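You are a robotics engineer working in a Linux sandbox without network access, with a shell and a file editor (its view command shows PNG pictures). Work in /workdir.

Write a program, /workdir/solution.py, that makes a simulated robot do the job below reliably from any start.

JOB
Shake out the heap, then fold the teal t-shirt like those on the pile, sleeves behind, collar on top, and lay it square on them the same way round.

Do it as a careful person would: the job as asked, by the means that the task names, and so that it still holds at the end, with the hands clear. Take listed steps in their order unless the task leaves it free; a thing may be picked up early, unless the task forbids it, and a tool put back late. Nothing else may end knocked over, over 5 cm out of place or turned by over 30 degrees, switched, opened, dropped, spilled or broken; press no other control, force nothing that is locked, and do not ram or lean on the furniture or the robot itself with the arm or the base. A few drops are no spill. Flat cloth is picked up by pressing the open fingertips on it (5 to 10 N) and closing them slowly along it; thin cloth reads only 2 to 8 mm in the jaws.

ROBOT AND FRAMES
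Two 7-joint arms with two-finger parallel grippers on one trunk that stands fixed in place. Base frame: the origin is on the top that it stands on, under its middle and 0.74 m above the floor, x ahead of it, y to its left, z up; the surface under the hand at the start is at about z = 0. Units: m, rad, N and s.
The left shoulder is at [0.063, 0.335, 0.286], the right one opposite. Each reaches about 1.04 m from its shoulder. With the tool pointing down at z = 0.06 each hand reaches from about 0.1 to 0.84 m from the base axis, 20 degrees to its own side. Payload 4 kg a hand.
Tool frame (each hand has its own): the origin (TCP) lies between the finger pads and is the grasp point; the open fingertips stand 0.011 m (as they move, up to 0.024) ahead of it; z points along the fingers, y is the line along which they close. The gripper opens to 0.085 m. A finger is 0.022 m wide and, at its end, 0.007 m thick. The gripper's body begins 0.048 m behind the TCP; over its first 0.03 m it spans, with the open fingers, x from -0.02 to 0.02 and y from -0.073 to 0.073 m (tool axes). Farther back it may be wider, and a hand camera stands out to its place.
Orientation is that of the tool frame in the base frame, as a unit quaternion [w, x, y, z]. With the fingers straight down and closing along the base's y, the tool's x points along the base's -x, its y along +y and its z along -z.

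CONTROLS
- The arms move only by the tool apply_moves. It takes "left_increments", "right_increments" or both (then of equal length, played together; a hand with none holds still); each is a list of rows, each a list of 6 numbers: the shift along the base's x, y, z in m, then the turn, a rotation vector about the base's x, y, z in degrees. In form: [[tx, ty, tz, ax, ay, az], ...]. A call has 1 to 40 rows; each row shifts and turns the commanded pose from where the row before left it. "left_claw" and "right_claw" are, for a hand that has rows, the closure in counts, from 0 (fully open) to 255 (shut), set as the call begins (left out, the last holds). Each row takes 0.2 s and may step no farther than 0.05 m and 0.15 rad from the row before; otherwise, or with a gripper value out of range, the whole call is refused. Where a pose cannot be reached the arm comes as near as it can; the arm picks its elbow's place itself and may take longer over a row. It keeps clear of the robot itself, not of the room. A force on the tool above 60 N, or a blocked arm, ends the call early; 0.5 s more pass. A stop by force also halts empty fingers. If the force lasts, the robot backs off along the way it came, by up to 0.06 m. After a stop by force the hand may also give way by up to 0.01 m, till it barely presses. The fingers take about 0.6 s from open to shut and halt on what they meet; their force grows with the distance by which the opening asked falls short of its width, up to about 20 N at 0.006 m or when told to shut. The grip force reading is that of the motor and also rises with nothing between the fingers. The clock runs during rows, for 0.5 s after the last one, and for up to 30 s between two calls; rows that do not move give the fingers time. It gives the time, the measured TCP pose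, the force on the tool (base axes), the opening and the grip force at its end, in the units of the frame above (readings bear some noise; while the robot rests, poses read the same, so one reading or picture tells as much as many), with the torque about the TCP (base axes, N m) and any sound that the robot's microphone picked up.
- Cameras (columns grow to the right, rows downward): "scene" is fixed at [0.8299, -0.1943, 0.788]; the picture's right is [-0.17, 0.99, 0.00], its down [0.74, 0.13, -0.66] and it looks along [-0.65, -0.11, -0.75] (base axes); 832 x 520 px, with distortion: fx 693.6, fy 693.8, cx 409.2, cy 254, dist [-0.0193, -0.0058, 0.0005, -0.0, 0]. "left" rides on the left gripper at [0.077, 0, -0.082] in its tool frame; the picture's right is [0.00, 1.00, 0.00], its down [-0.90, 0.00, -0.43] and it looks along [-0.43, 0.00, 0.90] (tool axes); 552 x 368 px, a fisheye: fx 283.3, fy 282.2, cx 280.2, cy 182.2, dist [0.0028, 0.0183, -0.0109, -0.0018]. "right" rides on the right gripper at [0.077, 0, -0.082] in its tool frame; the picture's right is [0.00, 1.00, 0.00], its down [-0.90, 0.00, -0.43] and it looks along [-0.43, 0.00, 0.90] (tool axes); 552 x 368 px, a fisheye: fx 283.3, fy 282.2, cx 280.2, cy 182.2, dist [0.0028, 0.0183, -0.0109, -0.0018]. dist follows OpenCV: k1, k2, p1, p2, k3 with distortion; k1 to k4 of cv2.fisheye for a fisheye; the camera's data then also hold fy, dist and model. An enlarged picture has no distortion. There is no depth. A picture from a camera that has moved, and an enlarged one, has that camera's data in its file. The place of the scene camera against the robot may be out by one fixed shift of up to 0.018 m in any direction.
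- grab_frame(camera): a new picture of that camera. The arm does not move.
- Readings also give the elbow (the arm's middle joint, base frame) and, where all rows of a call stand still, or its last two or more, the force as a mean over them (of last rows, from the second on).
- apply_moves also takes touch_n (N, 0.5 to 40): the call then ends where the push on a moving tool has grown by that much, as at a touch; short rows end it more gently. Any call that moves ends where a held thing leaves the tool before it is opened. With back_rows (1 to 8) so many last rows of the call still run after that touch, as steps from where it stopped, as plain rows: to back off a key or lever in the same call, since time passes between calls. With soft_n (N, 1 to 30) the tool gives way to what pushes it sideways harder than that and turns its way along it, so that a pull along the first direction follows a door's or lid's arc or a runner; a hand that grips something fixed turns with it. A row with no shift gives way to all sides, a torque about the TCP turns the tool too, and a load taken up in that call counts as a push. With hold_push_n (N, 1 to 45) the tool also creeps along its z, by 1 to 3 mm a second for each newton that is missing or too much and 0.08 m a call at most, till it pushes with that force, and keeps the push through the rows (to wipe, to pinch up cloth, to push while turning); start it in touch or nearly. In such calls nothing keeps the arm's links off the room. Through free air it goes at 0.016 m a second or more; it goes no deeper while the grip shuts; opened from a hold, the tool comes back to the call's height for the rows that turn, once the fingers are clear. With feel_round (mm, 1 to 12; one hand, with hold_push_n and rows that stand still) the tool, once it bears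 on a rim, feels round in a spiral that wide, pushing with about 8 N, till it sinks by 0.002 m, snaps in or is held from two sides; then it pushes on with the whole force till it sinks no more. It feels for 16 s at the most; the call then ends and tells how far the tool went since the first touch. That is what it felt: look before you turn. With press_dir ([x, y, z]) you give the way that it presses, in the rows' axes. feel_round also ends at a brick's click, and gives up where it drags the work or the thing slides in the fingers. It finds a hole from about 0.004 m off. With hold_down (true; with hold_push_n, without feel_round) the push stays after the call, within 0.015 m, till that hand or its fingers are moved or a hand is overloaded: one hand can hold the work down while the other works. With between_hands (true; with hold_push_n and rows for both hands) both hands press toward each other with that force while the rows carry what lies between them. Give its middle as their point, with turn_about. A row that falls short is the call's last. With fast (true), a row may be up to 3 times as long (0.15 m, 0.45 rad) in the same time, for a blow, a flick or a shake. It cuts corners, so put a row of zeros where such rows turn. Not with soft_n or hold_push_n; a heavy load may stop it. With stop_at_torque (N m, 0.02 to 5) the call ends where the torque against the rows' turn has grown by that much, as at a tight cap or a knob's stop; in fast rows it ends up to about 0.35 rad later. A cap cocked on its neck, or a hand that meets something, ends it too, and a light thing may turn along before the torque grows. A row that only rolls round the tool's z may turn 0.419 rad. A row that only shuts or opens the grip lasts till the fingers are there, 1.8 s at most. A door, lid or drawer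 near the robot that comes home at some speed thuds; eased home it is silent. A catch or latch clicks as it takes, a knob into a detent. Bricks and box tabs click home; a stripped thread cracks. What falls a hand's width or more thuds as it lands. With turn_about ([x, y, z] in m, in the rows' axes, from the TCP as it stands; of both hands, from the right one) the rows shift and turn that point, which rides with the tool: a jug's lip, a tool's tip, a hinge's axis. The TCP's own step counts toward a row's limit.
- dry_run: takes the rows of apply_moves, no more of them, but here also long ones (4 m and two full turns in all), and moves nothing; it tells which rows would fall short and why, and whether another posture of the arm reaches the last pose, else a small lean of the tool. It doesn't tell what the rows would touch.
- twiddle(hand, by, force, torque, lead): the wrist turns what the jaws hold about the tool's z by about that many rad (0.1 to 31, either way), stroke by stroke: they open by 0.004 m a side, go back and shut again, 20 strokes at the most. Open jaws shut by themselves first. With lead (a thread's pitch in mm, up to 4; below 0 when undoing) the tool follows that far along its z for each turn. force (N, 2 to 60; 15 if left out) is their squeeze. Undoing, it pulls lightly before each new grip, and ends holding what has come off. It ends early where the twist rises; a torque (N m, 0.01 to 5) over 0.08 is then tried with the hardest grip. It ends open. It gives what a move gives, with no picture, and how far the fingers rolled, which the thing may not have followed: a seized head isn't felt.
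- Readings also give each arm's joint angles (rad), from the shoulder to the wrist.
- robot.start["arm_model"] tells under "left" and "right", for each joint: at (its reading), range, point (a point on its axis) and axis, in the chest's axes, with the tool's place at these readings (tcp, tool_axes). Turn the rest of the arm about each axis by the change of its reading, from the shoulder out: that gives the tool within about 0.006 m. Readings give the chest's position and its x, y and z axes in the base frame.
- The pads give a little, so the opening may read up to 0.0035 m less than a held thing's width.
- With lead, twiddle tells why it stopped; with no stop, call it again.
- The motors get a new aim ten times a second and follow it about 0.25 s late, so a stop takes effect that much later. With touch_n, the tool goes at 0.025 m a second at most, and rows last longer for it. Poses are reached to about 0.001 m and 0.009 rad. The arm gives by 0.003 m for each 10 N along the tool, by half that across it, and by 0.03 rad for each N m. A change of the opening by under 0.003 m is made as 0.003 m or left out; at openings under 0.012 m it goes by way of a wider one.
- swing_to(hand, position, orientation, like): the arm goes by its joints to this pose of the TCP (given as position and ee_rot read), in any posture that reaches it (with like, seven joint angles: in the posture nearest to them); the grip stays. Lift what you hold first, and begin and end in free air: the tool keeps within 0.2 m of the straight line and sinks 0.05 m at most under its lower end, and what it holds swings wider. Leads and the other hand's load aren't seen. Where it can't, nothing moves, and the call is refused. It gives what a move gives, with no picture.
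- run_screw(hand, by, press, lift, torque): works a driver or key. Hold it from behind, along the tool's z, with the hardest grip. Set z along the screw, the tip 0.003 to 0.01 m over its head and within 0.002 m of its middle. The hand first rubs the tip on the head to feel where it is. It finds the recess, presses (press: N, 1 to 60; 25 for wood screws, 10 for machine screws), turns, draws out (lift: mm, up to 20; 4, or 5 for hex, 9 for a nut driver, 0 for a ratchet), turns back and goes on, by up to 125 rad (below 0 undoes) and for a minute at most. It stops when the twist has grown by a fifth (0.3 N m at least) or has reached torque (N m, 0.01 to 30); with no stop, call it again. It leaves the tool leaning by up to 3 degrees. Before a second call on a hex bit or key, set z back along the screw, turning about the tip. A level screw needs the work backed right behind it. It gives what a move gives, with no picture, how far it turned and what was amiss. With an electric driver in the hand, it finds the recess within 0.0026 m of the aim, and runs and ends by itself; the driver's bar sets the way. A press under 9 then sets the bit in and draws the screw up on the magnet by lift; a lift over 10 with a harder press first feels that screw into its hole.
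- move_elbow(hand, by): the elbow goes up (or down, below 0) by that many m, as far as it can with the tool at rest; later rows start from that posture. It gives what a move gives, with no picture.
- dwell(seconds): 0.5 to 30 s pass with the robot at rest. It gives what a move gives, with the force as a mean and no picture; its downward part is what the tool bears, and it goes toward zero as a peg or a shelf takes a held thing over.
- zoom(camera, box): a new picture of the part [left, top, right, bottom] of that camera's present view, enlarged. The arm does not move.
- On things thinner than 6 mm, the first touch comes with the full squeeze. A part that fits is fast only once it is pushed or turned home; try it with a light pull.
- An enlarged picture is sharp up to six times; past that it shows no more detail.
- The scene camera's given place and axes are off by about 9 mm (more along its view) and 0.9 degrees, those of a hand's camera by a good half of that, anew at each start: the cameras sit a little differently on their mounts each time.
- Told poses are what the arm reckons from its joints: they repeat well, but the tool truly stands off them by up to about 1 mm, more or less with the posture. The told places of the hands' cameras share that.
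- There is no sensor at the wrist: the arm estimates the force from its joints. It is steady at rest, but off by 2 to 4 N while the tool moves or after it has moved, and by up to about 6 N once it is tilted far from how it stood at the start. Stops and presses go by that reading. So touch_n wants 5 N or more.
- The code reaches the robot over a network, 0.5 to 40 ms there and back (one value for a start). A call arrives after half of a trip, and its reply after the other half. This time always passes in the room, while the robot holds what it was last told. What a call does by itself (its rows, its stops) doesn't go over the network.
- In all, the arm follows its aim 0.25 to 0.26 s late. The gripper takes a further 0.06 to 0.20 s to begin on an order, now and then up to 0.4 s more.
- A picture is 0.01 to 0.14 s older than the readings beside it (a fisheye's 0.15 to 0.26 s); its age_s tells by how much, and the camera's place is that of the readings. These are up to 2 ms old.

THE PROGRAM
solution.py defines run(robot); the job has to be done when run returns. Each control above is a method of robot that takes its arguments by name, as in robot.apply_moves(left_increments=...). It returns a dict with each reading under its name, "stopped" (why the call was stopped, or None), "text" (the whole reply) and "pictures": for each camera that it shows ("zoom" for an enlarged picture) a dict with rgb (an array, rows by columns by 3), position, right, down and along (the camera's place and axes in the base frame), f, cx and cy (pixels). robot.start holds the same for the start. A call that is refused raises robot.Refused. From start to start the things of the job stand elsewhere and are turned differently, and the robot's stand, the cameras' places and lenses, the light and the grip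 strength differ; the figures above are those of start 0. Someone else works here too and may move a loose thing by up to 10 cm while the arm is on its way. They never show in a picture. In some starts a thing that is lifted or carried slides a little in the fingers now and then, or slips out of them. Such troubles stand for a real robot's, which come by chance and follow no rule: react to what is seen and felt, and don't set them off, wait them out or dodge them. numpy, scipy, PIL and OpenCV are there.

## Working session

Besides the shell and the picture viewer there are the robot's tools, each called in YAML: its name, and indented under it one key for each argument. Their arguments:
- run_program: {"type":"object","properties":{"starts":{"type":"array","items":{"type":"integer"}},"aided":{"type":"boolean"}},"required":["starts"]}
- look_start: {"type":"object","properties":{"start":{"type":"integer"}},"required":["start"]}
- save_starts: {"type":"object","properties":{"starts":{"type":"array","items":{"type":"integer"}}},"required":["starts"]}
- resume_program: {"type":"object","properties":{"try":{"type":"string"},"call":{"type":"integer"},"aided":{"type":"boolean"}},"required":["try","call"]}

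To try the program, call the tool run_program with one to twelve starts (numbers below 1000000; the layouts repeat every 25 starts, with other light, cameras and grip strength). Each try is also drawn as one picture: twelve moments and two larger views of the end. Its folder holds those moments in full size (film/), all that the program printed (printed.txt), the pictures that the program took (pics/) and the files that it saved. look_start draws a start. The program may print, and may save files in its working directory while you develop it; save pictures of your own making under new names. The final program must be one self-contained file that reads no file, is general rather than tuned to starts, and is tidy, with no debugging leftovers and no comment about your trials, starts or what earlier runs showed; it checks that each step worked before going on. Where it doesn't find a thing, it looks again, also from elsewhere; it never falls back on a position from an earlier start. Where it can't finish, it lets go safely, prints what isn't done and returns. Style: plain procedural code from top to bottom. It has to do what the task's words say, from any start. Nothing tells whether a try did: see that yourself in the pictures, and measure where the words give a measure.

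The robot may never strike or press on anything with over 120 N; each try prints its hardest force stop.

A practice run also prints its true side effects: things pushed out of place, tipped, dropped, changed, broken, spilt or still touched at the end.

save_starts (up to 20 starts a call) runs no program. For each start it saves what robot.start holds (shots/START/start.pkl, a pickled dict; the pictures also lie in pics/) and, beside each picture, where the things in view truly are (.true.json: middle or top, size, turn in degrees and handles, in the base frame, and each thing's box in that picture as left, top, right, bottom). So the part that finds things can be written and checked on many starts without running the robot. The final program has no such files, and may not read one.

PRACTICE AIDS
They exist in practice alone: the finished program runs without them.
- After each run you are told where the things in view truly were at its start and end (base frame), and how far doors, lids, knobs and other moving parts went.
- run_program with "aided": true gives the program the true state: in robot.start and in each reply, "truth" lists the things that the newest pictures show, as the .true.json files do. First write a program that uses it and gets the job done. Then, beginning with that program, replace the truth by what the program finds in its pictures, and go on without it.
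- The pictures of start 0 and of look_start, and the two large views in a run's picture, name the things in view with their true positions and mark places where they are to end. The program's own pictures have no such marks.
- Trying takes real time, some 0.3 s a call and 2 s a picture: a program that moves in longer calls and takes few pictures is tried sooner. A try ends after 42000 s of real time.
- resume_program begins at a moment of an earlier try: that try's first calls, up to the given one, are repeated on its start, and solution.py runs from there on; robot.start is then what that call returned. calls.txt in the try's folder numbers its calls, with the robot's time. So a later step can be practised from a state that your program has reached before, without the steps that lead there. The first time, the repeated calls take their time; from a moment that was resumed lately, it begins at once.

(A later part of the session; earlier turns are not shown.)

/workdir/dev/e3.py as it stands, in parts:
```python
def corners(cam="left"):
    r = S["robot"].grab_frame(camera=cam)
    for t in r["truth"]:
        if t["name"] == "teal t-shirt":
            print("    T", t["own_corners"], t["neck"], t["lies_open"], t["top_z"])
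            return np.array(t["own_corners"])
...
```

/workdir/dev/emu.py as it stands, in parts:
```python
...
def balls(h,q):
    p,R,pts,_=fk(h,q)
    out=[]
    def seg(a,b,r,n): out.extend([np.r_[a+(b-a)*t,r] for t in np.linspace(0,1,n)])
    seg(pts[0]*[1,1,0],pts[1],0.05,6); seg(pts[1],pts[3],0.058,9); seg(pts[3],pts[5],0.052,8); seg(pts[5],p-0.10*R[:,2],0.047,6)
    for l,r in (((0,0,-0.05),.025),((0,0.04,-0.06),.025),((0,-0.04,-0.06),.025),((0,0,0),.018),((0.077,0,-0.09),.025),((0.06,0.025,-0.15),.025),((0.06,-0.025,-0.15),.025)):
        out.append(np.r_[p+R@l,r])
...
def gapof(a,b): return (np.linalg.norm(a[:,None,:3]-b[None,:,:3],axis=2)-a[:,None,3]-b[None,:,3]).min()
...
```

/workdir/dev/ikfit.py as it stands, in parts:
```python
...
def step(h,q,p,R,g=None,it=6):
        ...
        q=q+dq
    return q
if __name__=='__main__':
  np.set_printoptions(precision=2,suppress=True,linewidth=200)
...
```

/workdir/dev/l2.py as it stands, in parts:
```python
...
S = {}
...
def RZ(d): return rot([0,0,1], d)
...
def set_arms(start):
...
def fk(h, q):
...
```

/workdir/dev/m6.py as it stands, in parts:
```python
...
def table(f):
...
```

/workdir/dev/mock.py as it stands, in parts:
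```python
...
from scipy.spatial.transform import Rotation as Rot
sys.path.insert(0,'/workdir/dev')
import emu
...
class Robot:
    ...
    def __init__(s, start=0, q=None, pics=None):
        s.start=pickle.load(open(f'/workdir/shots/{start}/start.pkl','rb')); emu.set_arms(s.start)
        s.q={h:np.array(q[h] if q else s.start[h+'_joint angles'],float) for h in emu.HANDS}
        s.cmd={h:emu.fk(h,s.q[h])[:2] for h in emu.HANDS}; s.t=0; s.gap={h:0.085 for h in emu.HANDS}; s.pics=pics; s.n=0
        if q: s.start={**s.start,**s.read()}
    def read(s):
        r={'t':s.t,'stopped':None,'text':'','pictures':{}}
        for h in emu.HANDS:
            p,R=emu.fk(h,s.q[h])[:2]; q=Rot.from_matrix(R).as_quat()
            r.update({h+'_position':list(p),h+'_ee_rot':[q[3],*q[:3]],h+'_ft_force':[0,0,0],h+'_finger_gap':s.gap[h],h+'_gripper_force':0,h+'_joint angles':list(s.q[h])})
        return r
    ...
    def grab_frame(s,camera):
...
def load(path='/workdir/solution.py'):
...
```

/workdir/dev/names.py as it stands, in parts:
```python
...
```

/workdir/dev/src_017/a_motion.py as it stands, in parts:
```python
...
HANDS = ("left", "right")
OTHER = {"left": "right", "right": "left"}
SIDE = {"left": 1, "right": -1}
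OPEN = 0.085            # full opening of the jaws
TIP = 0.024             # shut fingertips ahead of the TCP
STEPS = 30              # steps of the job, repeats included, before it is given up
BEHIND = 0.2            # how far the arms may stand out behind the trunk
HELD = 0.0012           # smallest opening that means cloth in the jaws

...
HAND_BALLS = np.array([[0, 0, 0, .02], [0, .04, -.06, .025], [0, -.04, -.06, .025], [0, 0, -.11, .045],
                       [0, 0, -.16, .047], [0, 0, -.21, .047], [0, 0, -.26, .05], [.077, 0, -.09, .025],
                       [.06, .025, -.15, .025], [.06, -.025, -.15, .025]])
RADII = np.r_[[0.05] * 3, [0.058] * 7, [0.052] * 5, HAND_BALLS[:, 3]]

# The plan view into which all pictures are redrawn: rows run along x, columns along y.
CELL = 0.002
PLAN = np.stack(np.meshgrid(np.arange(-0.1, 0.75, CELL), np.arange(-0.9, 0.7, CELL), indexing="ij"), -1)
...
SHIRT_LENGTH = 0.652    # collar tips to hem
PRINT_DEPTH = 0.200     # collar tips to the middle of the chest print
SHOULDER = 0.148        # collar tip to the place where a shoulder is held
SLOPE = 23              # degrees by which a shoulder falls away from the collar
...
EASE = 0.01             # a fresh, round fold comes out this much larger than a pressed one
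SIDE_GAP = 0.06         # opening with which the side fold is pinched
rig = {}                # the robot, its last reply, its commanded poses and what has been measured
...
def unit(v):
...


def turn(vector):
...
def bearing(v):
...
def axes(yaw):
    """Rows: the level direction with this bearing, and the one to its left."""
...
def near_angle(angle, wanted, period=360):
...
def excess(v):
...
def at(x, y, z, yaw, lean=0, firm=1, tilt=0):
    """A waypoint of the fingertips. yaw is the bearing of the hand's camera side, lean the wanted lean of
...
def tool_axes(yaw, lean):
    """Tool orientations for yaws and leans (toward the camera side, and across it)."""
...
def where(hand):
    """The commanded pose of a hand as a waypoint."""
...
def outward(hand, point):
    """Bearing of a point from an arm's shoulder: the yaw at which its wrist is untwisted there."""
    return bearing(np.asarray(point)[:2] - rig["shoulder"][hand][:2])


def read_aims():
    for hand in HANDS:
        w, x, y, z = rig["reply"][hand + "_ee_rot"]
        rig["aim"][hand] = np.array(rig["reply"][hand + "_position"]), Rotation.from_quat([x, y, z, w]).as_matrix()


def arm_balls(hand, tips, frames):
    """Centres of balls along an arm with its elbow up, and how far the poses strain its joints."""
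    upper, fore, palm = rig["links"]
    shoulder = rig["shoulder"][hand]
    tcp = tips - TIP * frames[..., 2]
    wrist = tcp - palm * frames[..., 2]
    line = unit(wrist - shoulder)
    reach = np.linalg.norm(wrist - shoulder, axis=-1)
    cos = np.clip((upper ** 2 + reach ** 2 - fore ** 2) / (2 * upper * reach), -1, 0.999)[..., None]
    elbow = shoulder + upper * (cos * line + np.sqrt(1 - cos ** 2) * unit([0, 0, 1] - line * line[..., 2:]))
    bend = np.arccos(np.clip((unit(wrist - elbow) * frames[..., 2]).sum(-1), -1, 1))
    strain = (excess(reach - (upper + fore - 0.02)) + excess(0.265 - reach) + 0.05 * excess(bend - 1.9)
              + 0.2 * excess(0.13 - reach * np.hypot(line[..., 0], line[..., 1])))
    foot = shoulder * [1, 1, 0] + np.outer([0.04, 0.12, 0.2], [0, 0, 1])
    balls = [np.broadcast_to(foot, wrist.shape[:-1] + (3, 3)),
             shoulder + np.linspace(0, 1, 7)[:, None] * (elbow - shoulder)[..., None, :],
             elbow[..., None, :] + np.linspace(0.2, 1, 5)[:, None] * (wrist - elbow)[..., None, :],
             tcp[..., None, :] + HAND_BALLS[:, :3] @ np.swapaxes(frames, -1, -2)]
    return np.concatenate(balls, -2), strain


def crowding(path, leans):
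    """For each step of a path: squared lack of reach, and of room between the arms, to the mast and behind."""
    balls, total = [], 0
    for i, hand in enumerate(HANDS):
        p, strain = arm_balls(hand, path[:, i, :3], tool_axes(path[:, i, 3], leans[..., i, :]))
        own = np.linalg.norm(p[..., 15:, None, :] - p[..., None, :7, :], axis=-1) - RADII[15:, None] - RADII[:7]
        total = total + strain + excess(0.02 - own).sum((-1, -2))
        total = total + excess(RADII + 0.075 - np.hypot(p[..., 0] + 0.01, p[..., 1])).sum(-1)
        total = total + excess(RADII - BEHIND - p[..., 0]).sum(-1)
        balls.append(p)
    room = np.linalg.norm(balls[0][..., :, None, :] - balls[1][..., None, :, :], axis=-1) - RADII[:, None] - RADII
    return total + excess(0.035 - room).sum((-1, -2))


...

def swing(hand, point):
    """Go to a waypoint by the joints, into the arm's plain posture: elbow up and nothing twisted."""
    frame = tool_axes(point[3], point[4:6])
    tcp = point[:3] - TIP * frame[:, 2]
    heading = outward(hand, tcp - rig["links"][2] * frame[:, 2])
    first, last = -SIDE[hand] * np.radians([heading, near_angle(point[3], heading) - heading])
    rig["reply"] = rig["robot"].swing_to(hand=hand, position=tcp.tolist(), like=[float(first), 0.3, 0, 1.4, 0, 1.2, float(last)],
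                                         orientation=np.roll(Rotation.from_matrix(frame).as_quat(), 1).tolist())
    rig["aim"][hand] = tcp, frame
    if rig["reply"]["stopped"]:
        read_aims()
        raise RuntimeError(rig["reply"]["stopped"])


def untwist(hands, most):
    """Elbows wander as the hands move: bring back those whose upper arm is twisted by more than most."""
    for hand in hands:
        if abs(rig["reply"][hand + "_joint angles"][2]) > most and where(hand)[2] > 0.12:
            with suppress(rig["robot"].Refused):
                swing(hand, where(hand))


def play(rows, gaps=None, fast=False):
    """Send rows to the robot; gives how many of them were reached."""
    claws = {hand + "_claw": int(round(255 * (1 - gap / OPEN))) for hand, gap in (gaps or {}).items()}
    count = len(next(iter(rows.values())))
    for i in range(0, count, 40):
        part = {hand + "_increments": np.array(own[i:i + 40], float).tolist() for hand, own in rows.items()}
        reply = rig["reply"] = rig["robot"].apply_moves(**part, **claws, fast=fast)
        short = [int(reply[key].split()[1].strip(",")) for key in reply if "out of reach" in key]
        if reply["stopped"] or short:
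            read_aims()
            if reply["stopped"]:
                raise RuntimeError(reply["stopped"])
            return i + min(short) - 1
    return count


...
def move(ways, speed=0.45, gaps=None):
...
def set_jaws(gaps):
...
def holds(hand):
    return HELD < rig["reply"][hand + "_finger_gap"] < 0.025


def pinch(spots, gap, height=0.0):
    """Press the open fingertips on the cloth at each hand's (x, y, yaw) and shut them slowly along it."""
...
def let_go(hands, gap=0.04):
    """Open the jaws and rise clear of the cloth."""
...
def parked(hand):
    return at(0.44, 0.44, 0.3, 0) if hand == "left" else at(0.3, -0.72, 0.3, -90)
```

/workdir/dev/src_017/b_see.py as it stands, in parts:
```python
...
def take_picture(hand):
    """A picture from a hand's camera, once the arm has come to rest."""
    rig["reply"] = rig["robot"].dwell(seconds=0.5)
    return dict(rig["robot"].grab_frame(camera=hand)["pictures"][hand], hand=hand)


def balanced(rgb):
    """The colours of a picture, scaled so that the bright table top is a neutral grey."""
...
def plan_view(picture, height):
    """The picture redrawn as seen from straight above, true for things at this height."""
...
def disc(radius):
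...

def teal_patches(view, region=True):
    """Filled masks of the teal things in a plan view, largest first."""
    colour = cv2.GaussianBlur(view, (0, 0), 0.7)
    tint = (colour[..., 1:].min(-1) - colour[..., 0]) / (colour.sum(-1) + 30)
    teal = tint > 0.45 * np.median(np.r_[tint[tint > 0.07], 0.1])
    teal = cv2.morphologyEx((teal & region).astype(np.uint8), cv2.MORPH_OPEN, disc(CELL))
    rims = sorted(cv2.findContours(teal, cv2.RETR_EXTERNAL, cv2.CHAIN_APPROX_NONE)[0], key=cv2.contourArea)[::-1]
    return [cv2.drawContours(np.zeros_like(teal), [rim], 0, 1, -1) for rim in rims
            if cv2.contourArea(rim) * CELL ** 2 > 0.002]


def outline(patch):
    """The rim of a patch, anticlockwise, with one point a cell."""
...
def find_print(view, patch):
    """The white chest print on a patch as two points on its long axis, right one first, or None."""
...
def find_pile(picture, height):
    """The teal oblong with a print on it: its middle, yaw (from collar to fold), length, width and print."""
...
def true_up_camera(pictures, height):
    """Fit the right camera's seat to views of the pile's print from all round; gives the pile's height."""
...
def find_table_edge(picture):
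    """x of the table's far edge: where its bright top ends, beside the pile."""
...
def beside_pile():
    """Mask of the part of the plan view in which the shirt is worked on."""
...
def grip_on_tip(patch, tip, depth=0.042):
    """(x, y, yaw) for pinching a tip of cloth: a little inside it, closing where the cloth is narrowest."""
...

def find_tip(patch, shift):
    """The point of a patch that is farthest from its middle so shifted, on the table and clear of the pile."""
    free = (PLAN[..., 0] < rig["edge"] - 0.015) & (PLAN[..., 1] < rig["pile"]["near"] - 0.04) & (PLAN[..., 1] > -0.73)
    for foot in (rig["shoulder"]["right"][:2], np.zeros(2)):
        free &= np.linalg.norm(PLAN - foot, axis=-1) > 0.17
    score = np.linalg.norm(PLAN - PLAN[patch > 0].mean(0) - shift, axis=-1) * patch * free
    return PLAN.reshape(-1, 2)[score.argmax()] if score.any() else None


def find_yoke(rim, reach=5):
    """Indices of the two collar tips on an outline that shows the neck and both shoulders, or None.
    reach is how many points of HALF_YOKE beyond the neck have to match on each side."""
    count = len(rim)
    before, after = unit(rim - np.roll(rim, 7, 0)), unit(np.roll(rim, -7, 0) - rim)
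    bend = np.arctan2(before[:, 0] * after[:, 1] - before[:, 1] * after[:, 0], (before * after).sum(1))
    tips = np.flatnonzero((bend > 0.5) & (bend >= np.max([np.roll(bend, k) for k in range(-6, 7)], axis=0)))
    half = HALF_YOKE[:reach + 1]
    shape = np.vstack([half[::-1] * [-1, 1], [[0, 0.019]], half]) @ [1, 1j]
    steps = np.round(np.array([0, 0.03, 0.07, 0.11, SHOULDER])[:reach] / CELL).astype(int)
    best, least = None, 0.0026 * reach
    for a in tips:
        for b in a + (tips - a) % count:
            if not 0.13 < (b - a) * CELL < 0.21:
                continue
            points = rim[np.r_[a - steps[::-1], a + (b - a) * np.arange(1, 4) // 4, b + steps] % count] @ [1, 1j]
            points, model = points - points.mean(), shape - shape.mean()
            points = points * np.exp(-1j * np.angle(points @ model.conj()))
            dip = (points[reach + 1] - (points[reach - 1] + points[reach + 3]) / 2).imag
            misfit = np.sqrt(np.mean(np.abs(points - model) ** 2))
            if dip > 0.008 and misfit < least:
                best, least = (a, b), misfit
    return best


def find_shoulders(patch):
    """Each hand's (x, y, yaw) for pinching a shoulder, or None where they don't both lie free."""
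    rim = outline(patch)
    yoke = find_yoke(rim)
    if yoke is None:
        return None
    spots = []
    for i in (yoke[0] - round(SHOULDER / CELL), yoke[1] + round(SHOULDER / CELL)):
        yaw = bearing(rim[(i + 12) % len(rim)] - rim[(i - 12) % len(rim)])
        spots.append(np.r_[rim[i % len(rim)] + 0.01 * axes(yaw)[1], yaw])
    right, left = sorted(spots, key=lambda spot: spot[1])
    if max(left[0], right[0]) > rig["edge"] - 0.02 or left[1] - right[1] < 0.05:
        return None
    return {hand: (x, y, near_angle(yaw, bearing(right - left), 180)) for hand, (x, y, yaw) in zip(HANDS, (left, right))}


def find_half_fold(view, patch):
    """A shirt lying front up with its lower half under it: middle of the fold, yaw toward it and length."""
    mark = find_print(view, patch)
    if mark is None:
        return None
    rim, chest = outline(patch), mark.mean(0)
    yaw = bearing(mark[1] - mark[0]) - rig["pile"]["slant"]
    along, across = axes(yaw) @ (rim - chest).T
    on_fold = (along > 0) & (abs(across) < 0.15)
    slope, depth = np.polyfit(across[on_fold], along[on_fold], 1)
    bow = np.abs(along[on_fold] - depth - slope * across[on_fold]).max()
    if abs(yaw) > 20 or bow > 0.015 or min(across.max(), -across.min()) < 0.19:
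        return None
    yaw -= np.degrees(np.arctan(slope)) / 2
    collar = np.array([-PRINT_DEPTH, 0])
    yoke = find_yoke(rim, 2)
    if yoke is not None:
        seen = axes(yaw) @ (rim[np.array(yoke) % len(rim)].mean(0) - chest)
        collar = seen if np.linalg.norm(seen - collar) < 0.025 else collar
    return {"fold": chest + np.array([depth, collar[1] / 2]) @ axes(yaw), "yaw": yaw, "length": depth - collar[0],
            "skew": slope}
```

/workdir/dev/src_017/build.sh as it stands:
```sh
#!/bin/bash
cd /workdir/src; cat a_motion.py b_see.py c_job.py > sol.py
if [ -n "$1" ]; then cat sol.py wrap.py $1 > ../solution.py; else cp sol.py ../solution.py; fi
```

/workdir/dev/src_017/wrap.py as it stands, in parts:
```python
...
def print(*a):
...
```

View /workdir/runs/017_start405/film.png

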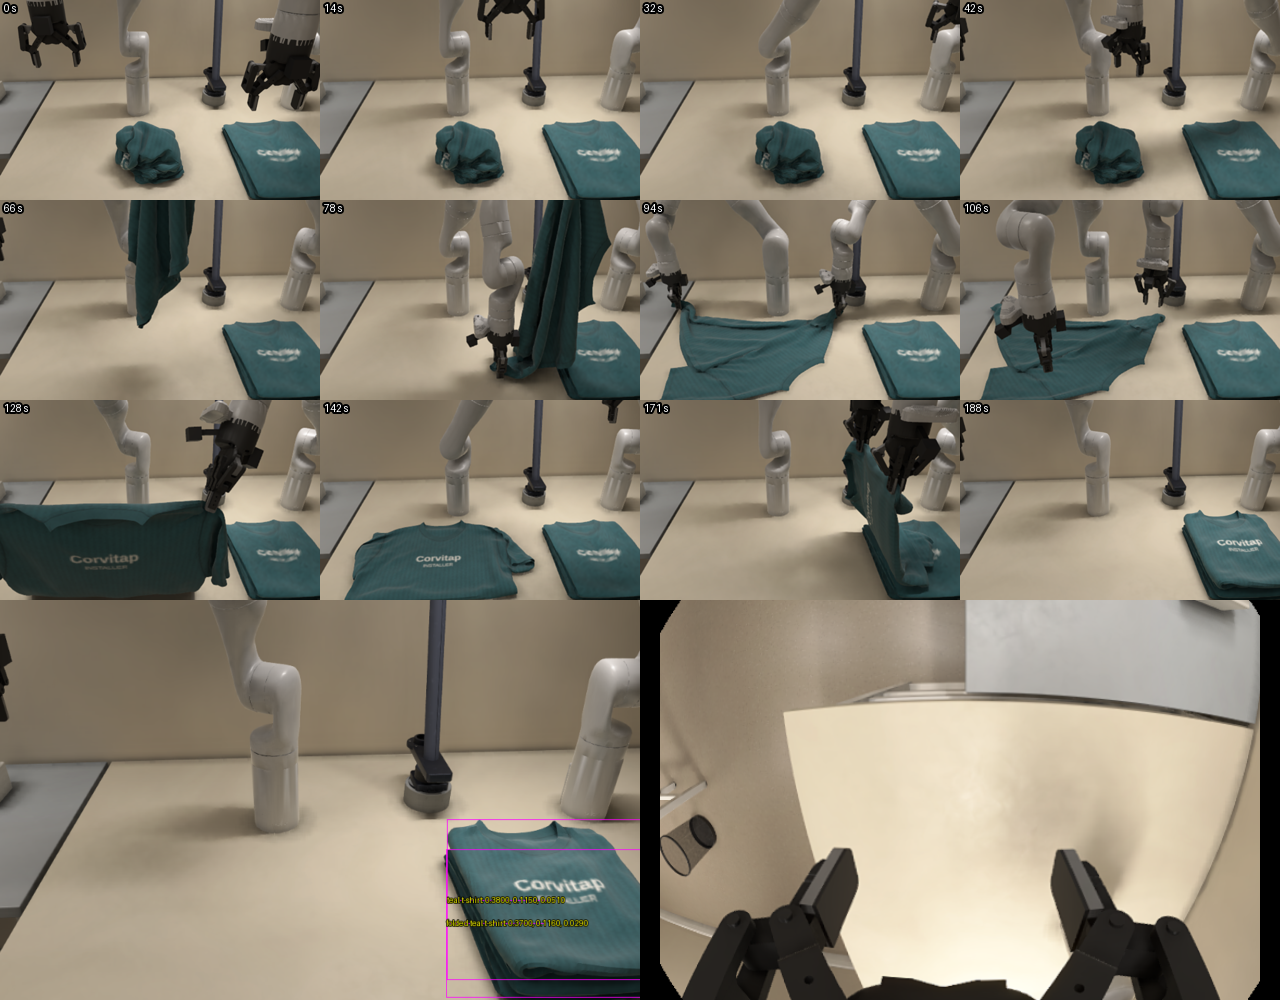

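```bash
cd /workdir; python3 - <<'E'
import pickle,numpy as np,cv2,sys
sys.path.insert(0,'dev')
import emu
np.set_printoptions(precision=3,suppress=True,linewidth=200)
z=pickle.load(open('shots/2/start.pkl','rb')); emu.set_arms(z)
for h in emu.HANDS:
    p,R,pts,ax=emu.fk(h,np.zeros(7)); print(h,p,R.ravel()); print(np.c_[pts,ax,emu.S['arm'][h]['range']])
E
sed -n '/^def set_arms/,$p' dev/l2.py; cat dev/fuzz.py | head -40
```

```text
left [0.06  0.329 1.331] [-1. -0.  0.  0. -1.  0.  0.  0.  1.]
[[ 0.06   0.33   0.158  0.     0.    -1.    -3.054  3.054]
 [ 0.06   0.335  0.286  0.     1.     0.    -2.199  2.199]
 [ 0.06   0.342  0.496  0.    -0.     1.    -3.054  3.054]
 [ 0.06   0.335  0.707  0.     1.    -0.     0.035  2.531]
 [ 0.06   0.329  0.915  0.    -0.     1.    -3.054  3.054]
 [ 0.06   0.329  1.021  0.     1.    -0.    -2.042  2.042]
 [ 0.06   0.329  1.188  0.     0.     1.    -3.054  3.054]]
right [ 0.06  -0.329  1.33 ] [-1. -0.  0.  0. -1.  0.  0.  0.  1.]
[[ 0.06  -0.33   0.158  0.     0.     1.    -3.054  3.054]
 [ 0.06  -0.335  0.286  0.     1.     0.    -2.199  2.199]
 [ 0.06  -0.342  0.496  0.     0.    -1.    -3.054  3.054]
 [ 0.06  -0.335  0.707  0.     1.    -0.     0.035  2.531]
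 [ 0.06  -0.329  0.915 -0.    -0.    -1.    -3.054  3.054]
 [ 0.06  -0.329  1.021  0.     1.    -0.    -2.042  2.042]
 [ 0.06  -0.329  1.188 -0.    -0.    -1.    -3.054  3.054]]
def set_arms(start):
    S["arm"] = {}
    c = np.array(start["chest position"]); A = np.array(start["chest axes"])
    for h in HANDS:
        m = start["arm_model"][h]
        ax = np.array(m["axis"]) @ A
        S["arm"][h] = dict(at=np.array(m["at"]), range=np.array(m["range"]), point=np.array(m["point"]) @ A + c,
                           axis=ax / np.linalg.norm(ax, axis=1)[:, None], tcp=np.array(m["tcp"]) @ A + c,
                           R=(np.array(m["tool_axes"]) @ A).T)

def fk(h, q):
    m = S["arm"][h]
    R = np.eye(3); t = np.zeros(3); pts = np.zeros((7, 3)); axs = np.zeros((7, 3))
    for i in range(7):
        pts[i] = R @ m["point"][i] + t; axs[i] = R @ m["axis"][i]
        Q = cv2.Rodrigues(axs[i] * (q[i] - m["at"][i]))[0]
        R = Q @ R; t = Q @ (t - pts[i]) + pts[i]
    return R @ m["tcp"] + t, R @ m["R"], pts, axs

def ik(h, p, R, q0=None, iters=60):
    m = S["arm"][h]; lo, hi = m["range"].T
    mid = (lo + hi) / 2; half = (hi - lo) / 2
    if q0 is None:
        w = np.array(p) - 0.31 * R[:, 2] - m["point"][0]
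        q0 = np.array([np.arctan2(w[1], w[0]) * m["axis"][0][2], 0.4, 0, 1.4, 0, 0.8, 0])
    q = np.array(q0, float)
    for it in range(iters):
        p1, R1, pts, axs = fk(h, q)
        e = np.r_[p - p1, 0.3 * cv2.Rodrigues(R @ R1.T)[0].ravel()]
        J = np.vstack([np.cross(axs, p1 - pts).T, 0.3 * axs.T])
        Ji = J.T @ np.linalg.inv(J @ J.T + 1e-3 * np.eye(6))
        g = -0.3 * ((q - mid) / half) ** 5; g[2] -= 0.1 * q[2]
        dq = Ji @ e + (g - Ji @ (J @ g)) * (it < iters - 10)
        q = np.clip(q + dq * min(1, 0.4 / (np.abs(dq).max() + 1e-9)), lo + 0.02, hi - 0.02)
    return q, np.linalg.norm(e)

def project(p, P):
    d=np.asarray(P,float)-p['position']
    x,y,z=d@p['right'],d@p['down'],d@p['along']
    k=p.get('dist'); fy=p.get('fy',p['f'])
    if p.get('model')=='fisheye':
        r=np.hypot(x,y)+1e-12; t=np.arctan2(r,z)
        td=t*(1+k[0]*t**2+k[1]*t**4+k[2]*t**6+k[3]*t**8)
        u,v=td*x/r,td*y/r; ok=t<1.15
    else:
        ok=z>0.01; z=np.where(ok,z,1); u,v=x/z,y/z
        r2=u*u+v*v; ok&=r2<2
        if k is not None:
            s=1+k[0]*r2+k[1]*r2**2+k[4]*r2**3
            u,v=u*s+2*k[2]*u*v+k[3]*(r2+2*u*u),v*s+k[2]*(r2+2*v*v)+2*k[3]*u*v
    return np.stack([p['cx']+p['f']*u,p['cy']+fy*v],-1),ok
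def ortho(p,x0,x1,y0,y1,z=0,res=0.002):
    X,Y=np.meshgrid(np.arange(x0,x1,res),np.arange(y0,y1,res),indexing='ij')
    uv,ok=project(p,np.stack([X,Y,np.full_like(X,z)],-1))
    uv[~ok]=-10
    im=cv2.remap(p['rgb'],uv[...,0].astype('f4'),uv[...,1].astype('f4'),cv2.INTER_LINEAR)
    return im
def outline(p, box, z=0.003, res=0.002):
    im = ortho(p, *box, z=z, res=res)
    m = cv2.morphologyEx((teal(im) > 0.05).astype(np.uint8), cv2.MORPH_OPEN, np.ones((3, 3)))
    c = max(cv2.findContours(m, cv2.RETR_EXTERNAL, cv2.CHAIN_APPROX_NONE)[0], key=cv2.contourArea)[:, 0, ::-1] * res + [box[0], box[2]]
    if np.sum(c[:, 0] * np.roll(c[:, 1], -1) - c[:, 1] * np.roll(c[:, 0], -1)) < 0: c = c[::-1]
    from scipy.ndimage import gaussian_filter1d
    c = gaussian_filter1d(c, 1.5, axis=0, mode="wrap")
    s = np.r_[0, np.cumsum(np.linalg.norm(np.diff(c, axis=0), axis=1))]
    t = np.arange(0, s[-1], 0.002)
    return np.stack([np.interp(t, s, c[:, 0]), np.interp(t, s, c[:, 1])], 1)
def pinch(spots, gap=0.04, z0=0.0, press=0.001, steps=1):
    """spots: hand -> (xy of the fingertips' middle, R)"""
    def at(xy, R, up, g): return V(xy[0], xy[1], z0 + up + 0.011 * abs(R[2, 0])) - tip_ahead(g) * R[:, 2]
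    go(**{h: [(at(xy, R, 0.05, gap), R), (at(xy, R, 0.012, gap), R)] for h, (xy, R) in spots.items()}, **{h + "_claw": counts(gap) for h in spots})
    go(**{h: (at(xy, R, -press, gap), R) for h, (xy, R) in spots.items()}, speed=0.04); show("pressed")
    for g in np.linspace(gap, 0, steps + 1)[1:]:
        go(**{h: (at(xy, R, -press, g), R) for h, (xy, R) in spots.items()}, **{h + "_claw": counts(g) for h in spots}); show("closing")
from scipy.optimize import minimize
TIP = 0.024
HAND_BALLS = np.array([[0, 0, 0, .02], [0, .04, -.06, .025], [0, -.04, -.06, .025], [0, 0, -.11, .045], [0, 0, -.16, .047], [0, 0, -.21, .047], [0, 0, -.26, .05],
                       [.077, 0, -.09, .025], [.06, .025, -.15, .025], [.06, -.025, -.15, .025]])
def lean(yaw, t):
    """tool orientation; t = lean of the fingers along the grip line and across it, in rad"""
    c, s = np.cos(np.radians(yaw)), np.sin(np.radians(yaw)); o = np.zeros_like(c)
    x, y = np.stack([c, s, o], -1), np.stack([s, -c, o], -1)
    base = np.stack([x, y, np.stack([o, o, o - 1], -1)], -1)
    v = t[..., :1] * y - t[..., 1:] * x
    return Rot.from_rotvec(v.reshape(-1, 3)).as_matrix().reshape(v.shape + (3,)) @ base
def body(h, tip, R):
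    m = S["arm"][h]; P = m["point"]
    a, b, c = np.linalg.norm(P[3] - P[1]), np.linalg.norm(P[5] - P[3]), np.linalg.norm(m["tcp"] - P[5])
    s = V(P[0][0], P[0][1], P[1][2]); z = R[..., 2]; tcp = tip - TIP * z
    w = tcp - c * z; u = w - s; d = np.linalg.norm(u, axis=-1, keepdims=True); u = u / d
    up = V(0, 0, 1) - u * u[..., 2:]; up /= np.linalg.norm(up, axis=-1, keepdims=True)
    cos = np.clip((a * a + d * d - b * b) / (2 * a * d), -1, 0.999)
    e = s + a * (cos * u + np.sqrt(1 - cos ** 2) * up)
    f = (w - e) / np.linalg.norm(w - e, axis=-1, keepdims=True)
    over = lambda v: np.maximum(v, 0) ** 2
    d = d[..., 0]
    strain = over(d - (a + b - 0.02)) + over(0.265 - d) + over(0.13 - d * np.hypot(u[..., 0], u[..., 1])) * 0.2 + 0.05 * over(np.arccos(np.clip((f * z).sum(-1), -1, 1)) - 1.9)
    t1, t2 = np.linspace(0, 1, 7)[:, None], np.linspace(0.2, 1, 5)[:, None]
    foot = np.broadcast_to(s * [1, 1, 0] + np.outer([0.04, 0.12, 0.2], [0, 0, 1]), w.shape[:-1] + (3, 3))
    pts = np.concatenate([foot, s + t1 * (e - s)[..., None, :], e[..., None, :] + t2 * (w - e)[..., None, :], tcp[..., None, :] + HAND_BALLS[:, :3] @ np.swapaxes(R, -1, -2)], -2)
    return pts, strain
RADII = np.r_[[0.05] * 3, [0.058] * 7, [0.052] * 5, HAND_BALLS[:, 3]]
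def trouble(tips, Rs):
    pts = {}; bad = 0
    for h in HANDS:
        pts[h], strain = body(h, tips[h], Rs[h]); p = pts[h]
        bad = bad + strain + (np.maximum(RADII + 0.075 - np.hypot(p[..., 0] + 0.01, p[..., 1]), 0) ** 2).sum(-1)
        bad = bad + (np.maximum(RADII + 0.03 - (p[..., 0] + 0.25), 0) ** 2).sum(-1)
        own = np.linalg.norm(p[..., 15:, None, :] - p[..., None, :7, :], axis=-1) - RADII[15:, None] - RADII[:7]
        bad = bad + (np.maximum(0.02 - own, 0) ** 2).sum((-1, -2))
    g = np.linalg.norm(pts["left"][..., :, None, :] - pts["right"][..., None, :, :], axis=-1) - RADII[:, None] - RADII
    return bad + (np.maximum(0.035 - g, 0) ** 2).sum((-1, -2))
def W(p, yaw, along=0, across=0, stiff=(1, 1)):
    return np.r_[p, yaw, np.radians(along), np.radians(across), stiff]
def state(h):
    p, R = S["cmd"][h]; z = R[:, 2]
    n = np.cross([0, 0, -1], z); v = unit(n) * np.arctan2(np.linalg.norm(n), -z[2])
    B = cv2.Rodrigues(-v)[0] @ R
    return np.r_[p + TIP * z, bearing(B[:, 0]), v @ B[:, 1], -v @ B[:, 0], 1, 1]
def plan(left=None, right=None):
    given = {h: np.atleast_2d(w) for h, w in (("left", left), ("right", right)) if w is not None}
    n = max(len(w) for w in given.values()); ways = {}
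    for h in HANDS:
        now = state(h); w = given.get(h, now[None])
        w = np.vstack([now, w, np.repeat(w[-1:], n - len(w), 0)]); w[0, 4:] = w[1, 4:]
        w[1:, 3] -= 360 * np.round((w[1, 3] - w[0, 3]) / 360); ways[h] = w
    s = [0]
    for i in range(n):
        k = int(np.ceil(max(np.linalg.norm(w[i + 1, :3] - w[i, :3]) for w in ways.values()) / 0.12 + 1e-6))
        s += list(i + np.arange(1, k + 1) / k)
    for h in HANDS:
        ways[h][:, 6:] = 1 / ways[h][:, 6:]; ways[h][0, 6:] = np.maximum(ways[h][0, 6:], 0.2)
        ways[h] = np.stack([np.interp(s, np.arange(n + 1), c) for c in ways[h].T], 1)[1:]
    Wt = np.stack([ways[h] for h in HANDS], 1); t0 = np.stack([state(h)[4:6] for h in HANDS])
    free = np.array([h in given for h in HANDS], float)[:, None]
    probes = np.vstack([np.zeros(4), 1e-4 * np.eye(4)]).reshape(5, 1, 2, 2)
    def bad(t): return trouble({h: Wt[:, i, :3] for i, h in enumerate(HANDS)}, {h: lean(Wt[:, i, 3], t[..., i, :]) for i, h in enumerate(HANDS)})
    def cost(x):
        t = x.reshape(-1, 2, 2); b = 2000 * bad(t + probes)
        dt = np.diff(np.concatenate([t0[None], t]), axis=0); e = t - Wt[..., 4:6]
        g = ((b[1:] - b[0]).T / 1e-4).reshape(-1, 2, 2) + 2 * e / Wt[..., 6:] + 4 * dt; g[:-1] -= 4 * dt[1:]
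        return b[0].sum() + (e * e / Wt[..., 6:]).sum() + 2 * (dt * dt).sum(), (g * free).ravel()
    t = minimize(cost, (np.where(free, 0.5 * (Wt[..., 4:6] + t0), t0)).ravel(), jac=True, method="L-BFGS-B", options=dict(maxiter=80, ftol=1e-5)).x.reshape(-1, 2, 2)
    out = {}
    for i, h in enumerate(HANDS):
        if h in given: out[h] = [(p - TIP * R[:, 2], R) for p, R in zip(Wt[:, i, :3], lean(Wt[:, i, 3], t[:, i]))]
    S["tilts"] = np.degrees(t).reshape(-1, 4); S["bad"] = np.sqrt(bad(t))
    return out
def fly(left=None, right=None, **kw):
    t = time.time(); p = plan(left, right); log("  plan", round(time.time() - t, 2), S["bad"].max().round(3), np.abs(S["tilts"]).max(0).round())
    return go(**p, **kw)
def pinch2(spots, gap=0.04, z0=0.0, press=0.001, steps=1):
    """spots: hand -> (xy, yaw)"""
    p = plan(**{h: [W([*xy, z0 + 0.07], yaw, stiff=(3, 30)), W([*xy, z0 + 0.012], yaw, stiff=(3, 1000))] for h, (xy, yaw) in spots.items()})
    log("  pinch tilts", S["tilts"][-1], S["bad"].max())
    go(**p, **{h + "_claw": counts(gap) for h in spots})
    def at(xy, R, up, g): return V(xy[0], xy[1], z0 + up + 0.011 * abs(R[2, 0])) - tip_ahead(g) * R[:, 2], R
    go(**{h: at(xy, S["cmd"][h][1], -press, gap) for h, (xy, _) in spots.items()}, speed=0.04); show("pressed")
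    for g in np.linspace(gap, 0, steps + 1)[1:]:
        go(**{h: at(xy, S["cmd"][h][1], -press, g) for h, (xy, _) in spots.items()}, **{h + "_claw": counts(g) for h in spots}); show("closing")
from mock import *
import traceback
np.set_printoptions(precision=2,suppress=True,linewidth=220,legacy='1.25')
m=load('/workdir/src/sol.py')
def fresh(rng):
    r=Robot(0); r.quiet=not os.environ.get('V')
    m.STEPS=0; sc=m.stand_clear; m.stand_clear=lambda:None; m.print=lambda *a:None; m.run(r); m.stand_clear=sc
    py=rng.uniform(0.06,0.145)
    m.rig.update(edge=0.576,pile=dict(middle=np.array([0.367,py]),yaw=rng.uniform(-3,6),length=.347,width=.27,top=.036,near=py-.14))
    m.swing('left',m.parked('left')); m.swing('right',m.at(0.43,-0.39,0.46,0))
    return r
def blob(c,rad=0.04): return (np.linalg.norm(m.PLAN-c,axis=-1)<rad).astype(np.uint8)
m.take_picture=lambda h:h; m.plan_view=lambda p,z:p
kind=sys.argv[1]
for seed in range(int(sys.argv[2]),int(sys.argv[3])):
    rng=np.random.default_rng(seed); r=fresh(rng); info=[]
    try:
        if kind=='shake':
            while True:
                tip=np.array([rng.uniform(0.03,0.55),rng.uniform(-0.75,-0.05)])
                if m.find_tip(blob(tip,0.005)) is not None: break
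            hand='left' if tip[1]>-0.36 and rng.random()<0.8 else 'right'
            skip=[rng.integers(0,3)]
            def tp(v,reg):
                skip[0]-=1
                if skip[0]>=0: return []
                c=m.where(hand)[:2]+[rng.uniform(-0.1,0.08),-m.SIDE[hand]*rng.uniform(0.09,0.24)]; info.append(c); return [blob(c)]
            m.teal_patches=tp; info+=[hand,tip,skip[0]]
            m.pick_up(hand,*tip,rng.uniform(0,180)); m.shake_out(hand); m.look_down(-0.39,x=0.43)
        if kind=='fold':
            while True:
                c=np.array([rng.uniform(0.2,0.5),rng.uniform(-0.6,-0.2)]); a=rng.uniform(-60,60); d=m.axes(a)[1]*0.205
                L,R=c+d,c-d
                if max(L[0],R[0])<0.55 and min(L[0],R[0])>0.13 and L[1]<-0.08 and R[1]>-0.73: break
            k=rng.choice([-1,1])*20; info+=[L,R]
            m.fold_in_half({'left':(*L,a-90+k),'right':(*R,a-90-k)},0.357); m.look_down(-0.39,x=0.43); m.look_down(m.rig['pile']['middle'][1],0.42)
            m.fold_onto_pile(dict(fold=np.array([rng.uniform(.535,.56),np.clip(m.rig['pile']['near']-0.33,-0.47,-0.39)+rng.uniform(-.02,.02)]),yaw=rng.uniform(-4,4),length=.357)); m.look_down(m.rig['pile']['middle'][1],0.42)
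            m.take_off_pile(seed); m.shake('left'); m.stand_clear()
    except RuntimeError as e:
        print(seed,info,'FAIL',[f'{f.name}:{f.lineno}' for f in traceback.extract_tb(e.__traceback__)][1:-2])
```

```bash
cd /workdir/src; python3 - <<'E'
s=open('a_motion.py').read()
def rep(a,b,n=1):
    global s
    assert s.count(a)==n,(a,s.count(a)); s=s.replace(a,b)
rep('''BEHIND = 0.2            # how far the arms may stand out behind the trunk
''','')
rep('''RADII = np.r_[[0.05] * 3, [0.058] * 7, [0.052] * 5, HAND_BALLS[:, 3]]
''','''RADII = np.r_[[0.05] * 3, [0.058] * 7, [0.052] * 5, HAND_BALLS[:, 3]]

# Balls (base frame) that cover the robot's mast, which leans backward, with its bracket and head.
MAST = np.vstack([np.linspace([-.022, 0, .13, .025], [-.155, 0, .68, .03], 10),
                  [[-.07, 0, .13, .025], [-.115, 0, .13, .025], [-.15, 0, .76, .04],
                   [-.115, .04, .83, .075], [-.115, -.04, .83, .075]]])

# Joint angles through which either arm goes over the top, close to upright, to work behind the trunk.
OVER_THE_TOP = np.array([[0.9, -0.1, 0, 0.9, 0, 0.8, 1], [0.6, -0.25, -0.3, 0.45, 0, -0.25, 0],
                         [0.3, -0.2, -2.3, 0.45, 0, 0.2, 0], [0.3, -0.3, -2.4, 1.0, 0, 1.0, 0],
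                         [0.3, -0.45, -2.4, 1.35, -0.3, 1.45, 0]])

# The job is described in a work frame whose x runs along the pile's shirts, from the collar down. With the
# work ahead of the trunk that is the base frame; behind it, the frame is set on the pile (see survey).
#   lead: the hand on the pile's side, which shakes the shirt     swivel: degrees by which the elbows stand out
#   rear: room behind the shoulders     parked: places out of the way (base frame)     scan: where to look for the pile
#   over: bounds of the views from above     shake, landing: where the shirt is shaken and where its end comes down
AHEAD = {"lead": "left", "swivel": 0, "rear": 0.26, "parked": {"left": (0.44, 0.44), "right": (0.3, -0.72)},
         "scan": [0.1, -0.15, -0.4, 0.25], "over": ([0.28, -0.6], [0.46, 0]), "shake": (0.38, -0.25),
         "landing": (0.33, -0.47)}
BEHIND = {"lead": "right", "swivel": 30, "rear": 0.1, "parked": {"left": (-0.32, 0.36), "right": (-0.32, -0.5)},
          "scan": [0.25, 0.45, 0.12], "over": ([0.28, -0.1], [0.34, 0]), "shake": (0.44, -0.08),
          "landing": (0.62, -0.17)}
PILE_PLACE = (0.365, 0.12)
''')
rep('''    """Bearing of a point from an arm's shoulder: the yaw at which its wrist is untwisted there."""
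    return bearing(np.asarray(point)[:2] - rig["shoulder"][hand][:2])
''','''    """The yaw at which an arm's wrist is untwisted over a point: about its bearing from the shoulder."""
    return bearing(np.asarray(point)[:2] - rig["shoulder"][hand][:2]) + SIDE[hand] * rig["swivel"]


def to_work(points):
    return np.array(points) @ rig["work"] + rig["origin"]


def set_work_frame(yaw, origin=(0, 0)):
    """Work in a frame turned by yaw from the base's, in which the base's origin is at this place."""
    rig.update(work=turn([0, 0, np.radians(yaw)]), origin=np.r_[origin, 0])
    start = rig["robot"].start
    for hand in HANDS:
        joints = np.array(start["arm_model"][hand]["point"]) + start["chest position"]
        rig["shoulder"][hand] = to_work(np.r_[joints[0, :2], joints[1, 2]])
    read_aims()
''')
rep('''        rig["aim"][hand] = np.array(rig["reply"][hand + "_position"]), Rotation.from_quat([x, y, z, w]).as_matrix()
''','''        frame = Rotation.from_quat([x, y, z, w]).as_matrix()
        rig["aim"][hand] = to_work(rig["reply"][hand + "_position"]), rig["work"].T @ frame
''')
rep('''"""Centres of balls along an arm with its elbow up, and''','''"""Centres of balls along an arm in its plain posture, and''')
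rep('''    elbow = shoulder + upper * (cos * line + np.sqrt(1 - cos ** 2) * unit([0, 0, 1] - line * line[..., 2:]))
''','''    up, swivel = unit([0, 0, 1] - line * line[..., 2:]), np.radians(SIDE[hand] * rig["swivel"])
    elbow = shoulder + upper * (cos * line + np.sqrt(1 - cos ** 2) * (np.cos(swivel) * up + np.sin(swivel) * np.cross(line, up)))
''')
rep('''        total = total + excess(RADII + 0.075 - np.hypot(p[..., 0] + 0.01, p[..., 1])).sum(-1)
        total = total + excess(RADII - BEHIND - p[..., 0]).sum(-1)
''','''        mast = np.linalg.norm(p[..., None, :] - to_work(MAST[:, :3]), axis=-1) - RADII[:, None] - MAST[:, 3]
        trunk = np.linalg.norm((p - to_work([-0.01, 0, 0]))[..., :2], axis=-1) - RADII
        total = total + excess(0.03 - mast).sum((-1, -2)) + excess(0.075 - trunk).sum(-1)
        total = total + excess(RADII + rear - p[..., 0]).sum(-1)
''')
rep('''    balls, total = [], 0
''','''    balls, total, rear = [], 0, rig["shoulder"]["right"][0] - rig["rear"]
''')
a=s.index('def swing('); b=s.index('def play(')
s=s[:a]+'''def joint_signs(hand):
    return np.array([-SIDE[hand], 1, SIDE[hand], 1, SIDE[hand], 1, SIDE[hand]])


def plain_posture(hand, point):
    """Joint angles at a waypoint with the elbow up and nothing twisted; bent over backward behind the trunk."""
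    frame = tool_axes(point[3], point[4:6])
    upper, fore = unit(np.diff(arm_balls(hand, point[:3], frame)[0][[3, 9, 14]], axis=0)) @ rig["work"].T
    hinge, elbow = unit(np.cross(upper, fore)), np.arccos(upper @ fore)
    upper_frame = np.array([np.cross(hinge, upper), hinge, upper]).T
    wrist_turn = (upper_frame @ turn([0, elbow, 0])).T @ rig["work"] @ frame * [-1, -1, 1]
    shoulder, wrist = Rotation.from_matrix([upper_frame, wrist_turn]).as_euler("ZYZ")
    if rig["behind"] or abs(shoulder[2]) > np.pi / 2:
        shoulder = shoulder * [1, -1, 1] + [np.pi, 0, np.pi]
    if abs(wrist[0]) > 2:
        wrist = wrist * [1, -1, 1] + [np.pi, 0, np.pi]
    return near_angle(np.r_[shoulder, elbow, wrist], 0, 2 * np.pi) * joint_signs(hand)


def swing(hand, tcp, frame, joints):
    """Go to a pose by the joints, into the posture nearest to these joint angles."""
    quaternion = Rotation.from_matrix(rig["work"] @ frame).as_quat()
    rig["reply"] = rig["robot"].swing_to(hand=hand, position=(rig["work"] @ (tcp - rig["origin"])).tolist(),
                                         orientation=np.roll(quaternion, 1).tolist(), like=joints.tolist())
    rig["aim"][hand] = tcp, frame
    if rig["reply"]["stopped"]:
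        read_aims()
        raise RuntimeError(rig["reply"]["stopped"])


def swing_to_point(hand, point):
    frame = tool_axes(point[3], point[4:6])
    swing(hand, point[:3] - TIP * frame[:, 2], frame, plain_posture(hand, point))


def swing_to_joints(hand, joints):
    angles = joints * joint_signs(hand)
    upper = rig["work"].T @ Rotation.from_euler("ZYZ", angles[:3]).as_matrix()
    fore = upper @ turn([0, angles[3], 0])
    frame = fore @ Rotation.from_euler("ZYZ", angles[4:]).as_matrix() * [-1, -1, 1]
    swing(hand, rig["shoulder"][hand] + rig["links"] @ [upper[:, 2], fore[:, 2], frame[:, 2]], frame, joints)


def untwist(hands, most):
    """Elbows wander as the hands move: bring back those whose upper arm is twisted by more than most."""
    for hand in hands:
        twist = rig["reply"][hand + "_joint angles"][2] - plain_posture(hand, where(hand))[2]
        if abs(twist) > most and where(hand)[2] > 0.12:
            with suppress(rig["robot"].Refused):
                swing_to_point(hand, where(hand))


'''+s[b:]
rep('''        part = {hand + "_increments": np.array(own[i:i + 40], float).tolist() for hand, own in rows.items()}
''','''        part = {hand + "_increments": (np.reshape(own[i:i + 40], (-1, 3)) @ rig["work"].T).reshape(-1, 6).tolist()
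                for hand, own in rows.items()}
''')
rep('''    return at(0.44, 0.44, 0.3, 0) if hand == "left" else at(0.3, -0.72, 0.3, -90)
''','''    place = to_work([*rig["parked"][hand], 0.3])
    return at(*place, outward(hand, place))
''')
open('a_motion.py','w').write(s)

s=open('b_see.py').read()
rep('''    return dict(rig["robot"].grab_frame(camera=hand)["pictures"][hand], hand=hand)
''','''    picture = rig["robot"].grab_frame(camera=hand)["pictures"][hand]
    turned = {name: np.array(picture[name]) @ rig["work"] for name in ("right", "down", "along")}
    return dict(picture, **turned, position=to_work(picture["position"]), hand=hand)
''')
rep('''def teal_patches(view, region=True):
    """Filled masks of the teal things in a plan view, largest first."""
    colour = cv2.GaussianBlur(view, (0, 0), 0.7)
    tint = (colour[..., 1:].min(-1) - colour[..., 0]) / (colour.sum(-1) + 30)
    teal = tint > 0.45 * np.median(np.r_[tint[tint > 0.07], 0.1])
    teal = cv2.morphologyEx((teal & region).astype(np.uint8), cv2.MORPH_OPEN, disc(CELL))
''','''def teal_tint(rgb):
    colour = cv2.GaussianBlur(rgb, (0, 0), 0.7)
    return (colour[..., 1:].min(-1) - colour[..., 0]) / (colour.sum(-1) + 30)


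def work_is_behind(picture):
    """Whether the teal things in a picture of the scene lie behind the trunk."""
    teal = (teal_tint(balanced(picture["rgb"])) > 0.06).astype(np.uint8)
    rows, columns = np.nonzero(cv2.morphologyEx(teal, cv2.MORPH_OPEN, np.ones((7, 7))))
    rays = (np.c_[columns - picture["cx"], rows - picture["cy"], 0 * rows + picture["f"]]
            @ [picture["right"], picture["down"], picture["along"]])
    return len(rays) > 0 and np.median(picture["position"][0] - picture["position"][2] * rays[:, 0] / rays[:, 2]) < 0


def teal_patches(view, region=True):
    """Filled masks of the teal things in a plan view, largest first."""
    tint = teal_tint(view)
    teal = tint > 0.45 * np.median(np.r_[tint[tint > 0.07], 0.1])
    teal = cv2.morphologyEx((teal & region).astype(np.uint8), cv2.MORPH_OPEN, disc(CELL))
''')
a=s.index('def find_tip('); b=s.index('def find_yoke(')
s=s[:a]+'''def find_tip(patch, toward):
    """The point of a patch that stands out farthest, the more so toward a side, among those that can be pinched."""
    free = (PLAN[..., 0] < rig["edge"] - 0.015) & (PLAN[..., 1] < rig["pile"]["near"] - 0.04) & (PLAN[..., 1] > -0.73)
    for foot, room in [(rig["origin"], 0.15), (to_work([-0.11, 0, 0]), 0.09)] + [(p, 0.17) for p in rig["shoulder"].values()]:
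        free &= np.linalg.norm(PLAN - foot[:2], axis=-1) > room
    score = np.linalg.norm(PLAN - PLAN[patch > 0].mean(0) + toward, axis=-1) * patch * free
    return PLAN.reshape(-1, 2)[score.argmax()] if score.any() else None


'''+s[b:]
a=s.index('def find_shoulders('); b=s.index('def find_half_fold(')
s=s[:a]+'''def find_shoulders(view, patch):
    """Each hand's (x, y, yaw) for pinching a shoulder so that the shirt will hang facing along x, or None."""
    rim = outline(patch)
    yoke = find_yoke(rim)
    if yoke is None:
        return None
    spots = []
    for i in (yoke[0] - round(SHOULDER / CELL), yoke[1] + round(SHOULDER / CELL)):
        yaw = bearing(rim[(i + 12) % len(rim)] - rim[(i - 12) % len(rim)])
        spots.append(np.r_[rim[i % len(rim)] + 0.01 * axes(yaw)[1], yaw])
    collar = rim[np.array(yoke) % len(rim)]
    chest = collar.mean(0) + 0.17 * axes(bearing(collar[1] - collar[0]))[1]
    red = view[(np.linalg.norm(PLAN - chest, axis=-1) < 0.07) & (cv2.erode(patch, disc(0.012)) > 0), 0]
    front_up = (red > 1.6 * np.median(view[patch > 0, 0])).sum() > 60
    lead, other = rig["lead"], OTHER[rig["lead"]]
    spots = dict(zip((lead, other) if front_up else (other, lead), spots))
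    line = (spots[other] - spots[lead])[:2]
    crossed = unit(line) @ unit(rig["shoulder"][other] - rig["shoulder"][lead])[:2] < 0.6
    if crossed or max(spots[lead][0], spots[other][0]) > rig["edge"] - 0.02:
        return None
    return {hand: (x, y, near_angle(yaw, bearing(line), 180)) for hand, (x, y, yaw) in spots.items()}


'''+s[b:]
s+='''

def find_overhang(picture):
    """The same for a half-folded shirt lying across the pile, from its print and the side that is on the table."""
    pile = rig["pile"]
    view = plan_view(picture, pile["top"])
    whole, beside = teal_patches(view), teal_patches(plan_view(picture, 0.004), PLAN[..., 1] < pile["near"] - 0.03)
    mark = find_print(view, whole[0]) if whole and beside else None
    if mark is None:
        return None
    yaw = bearing(mark[1] - mark[0]) - pile["slant"]
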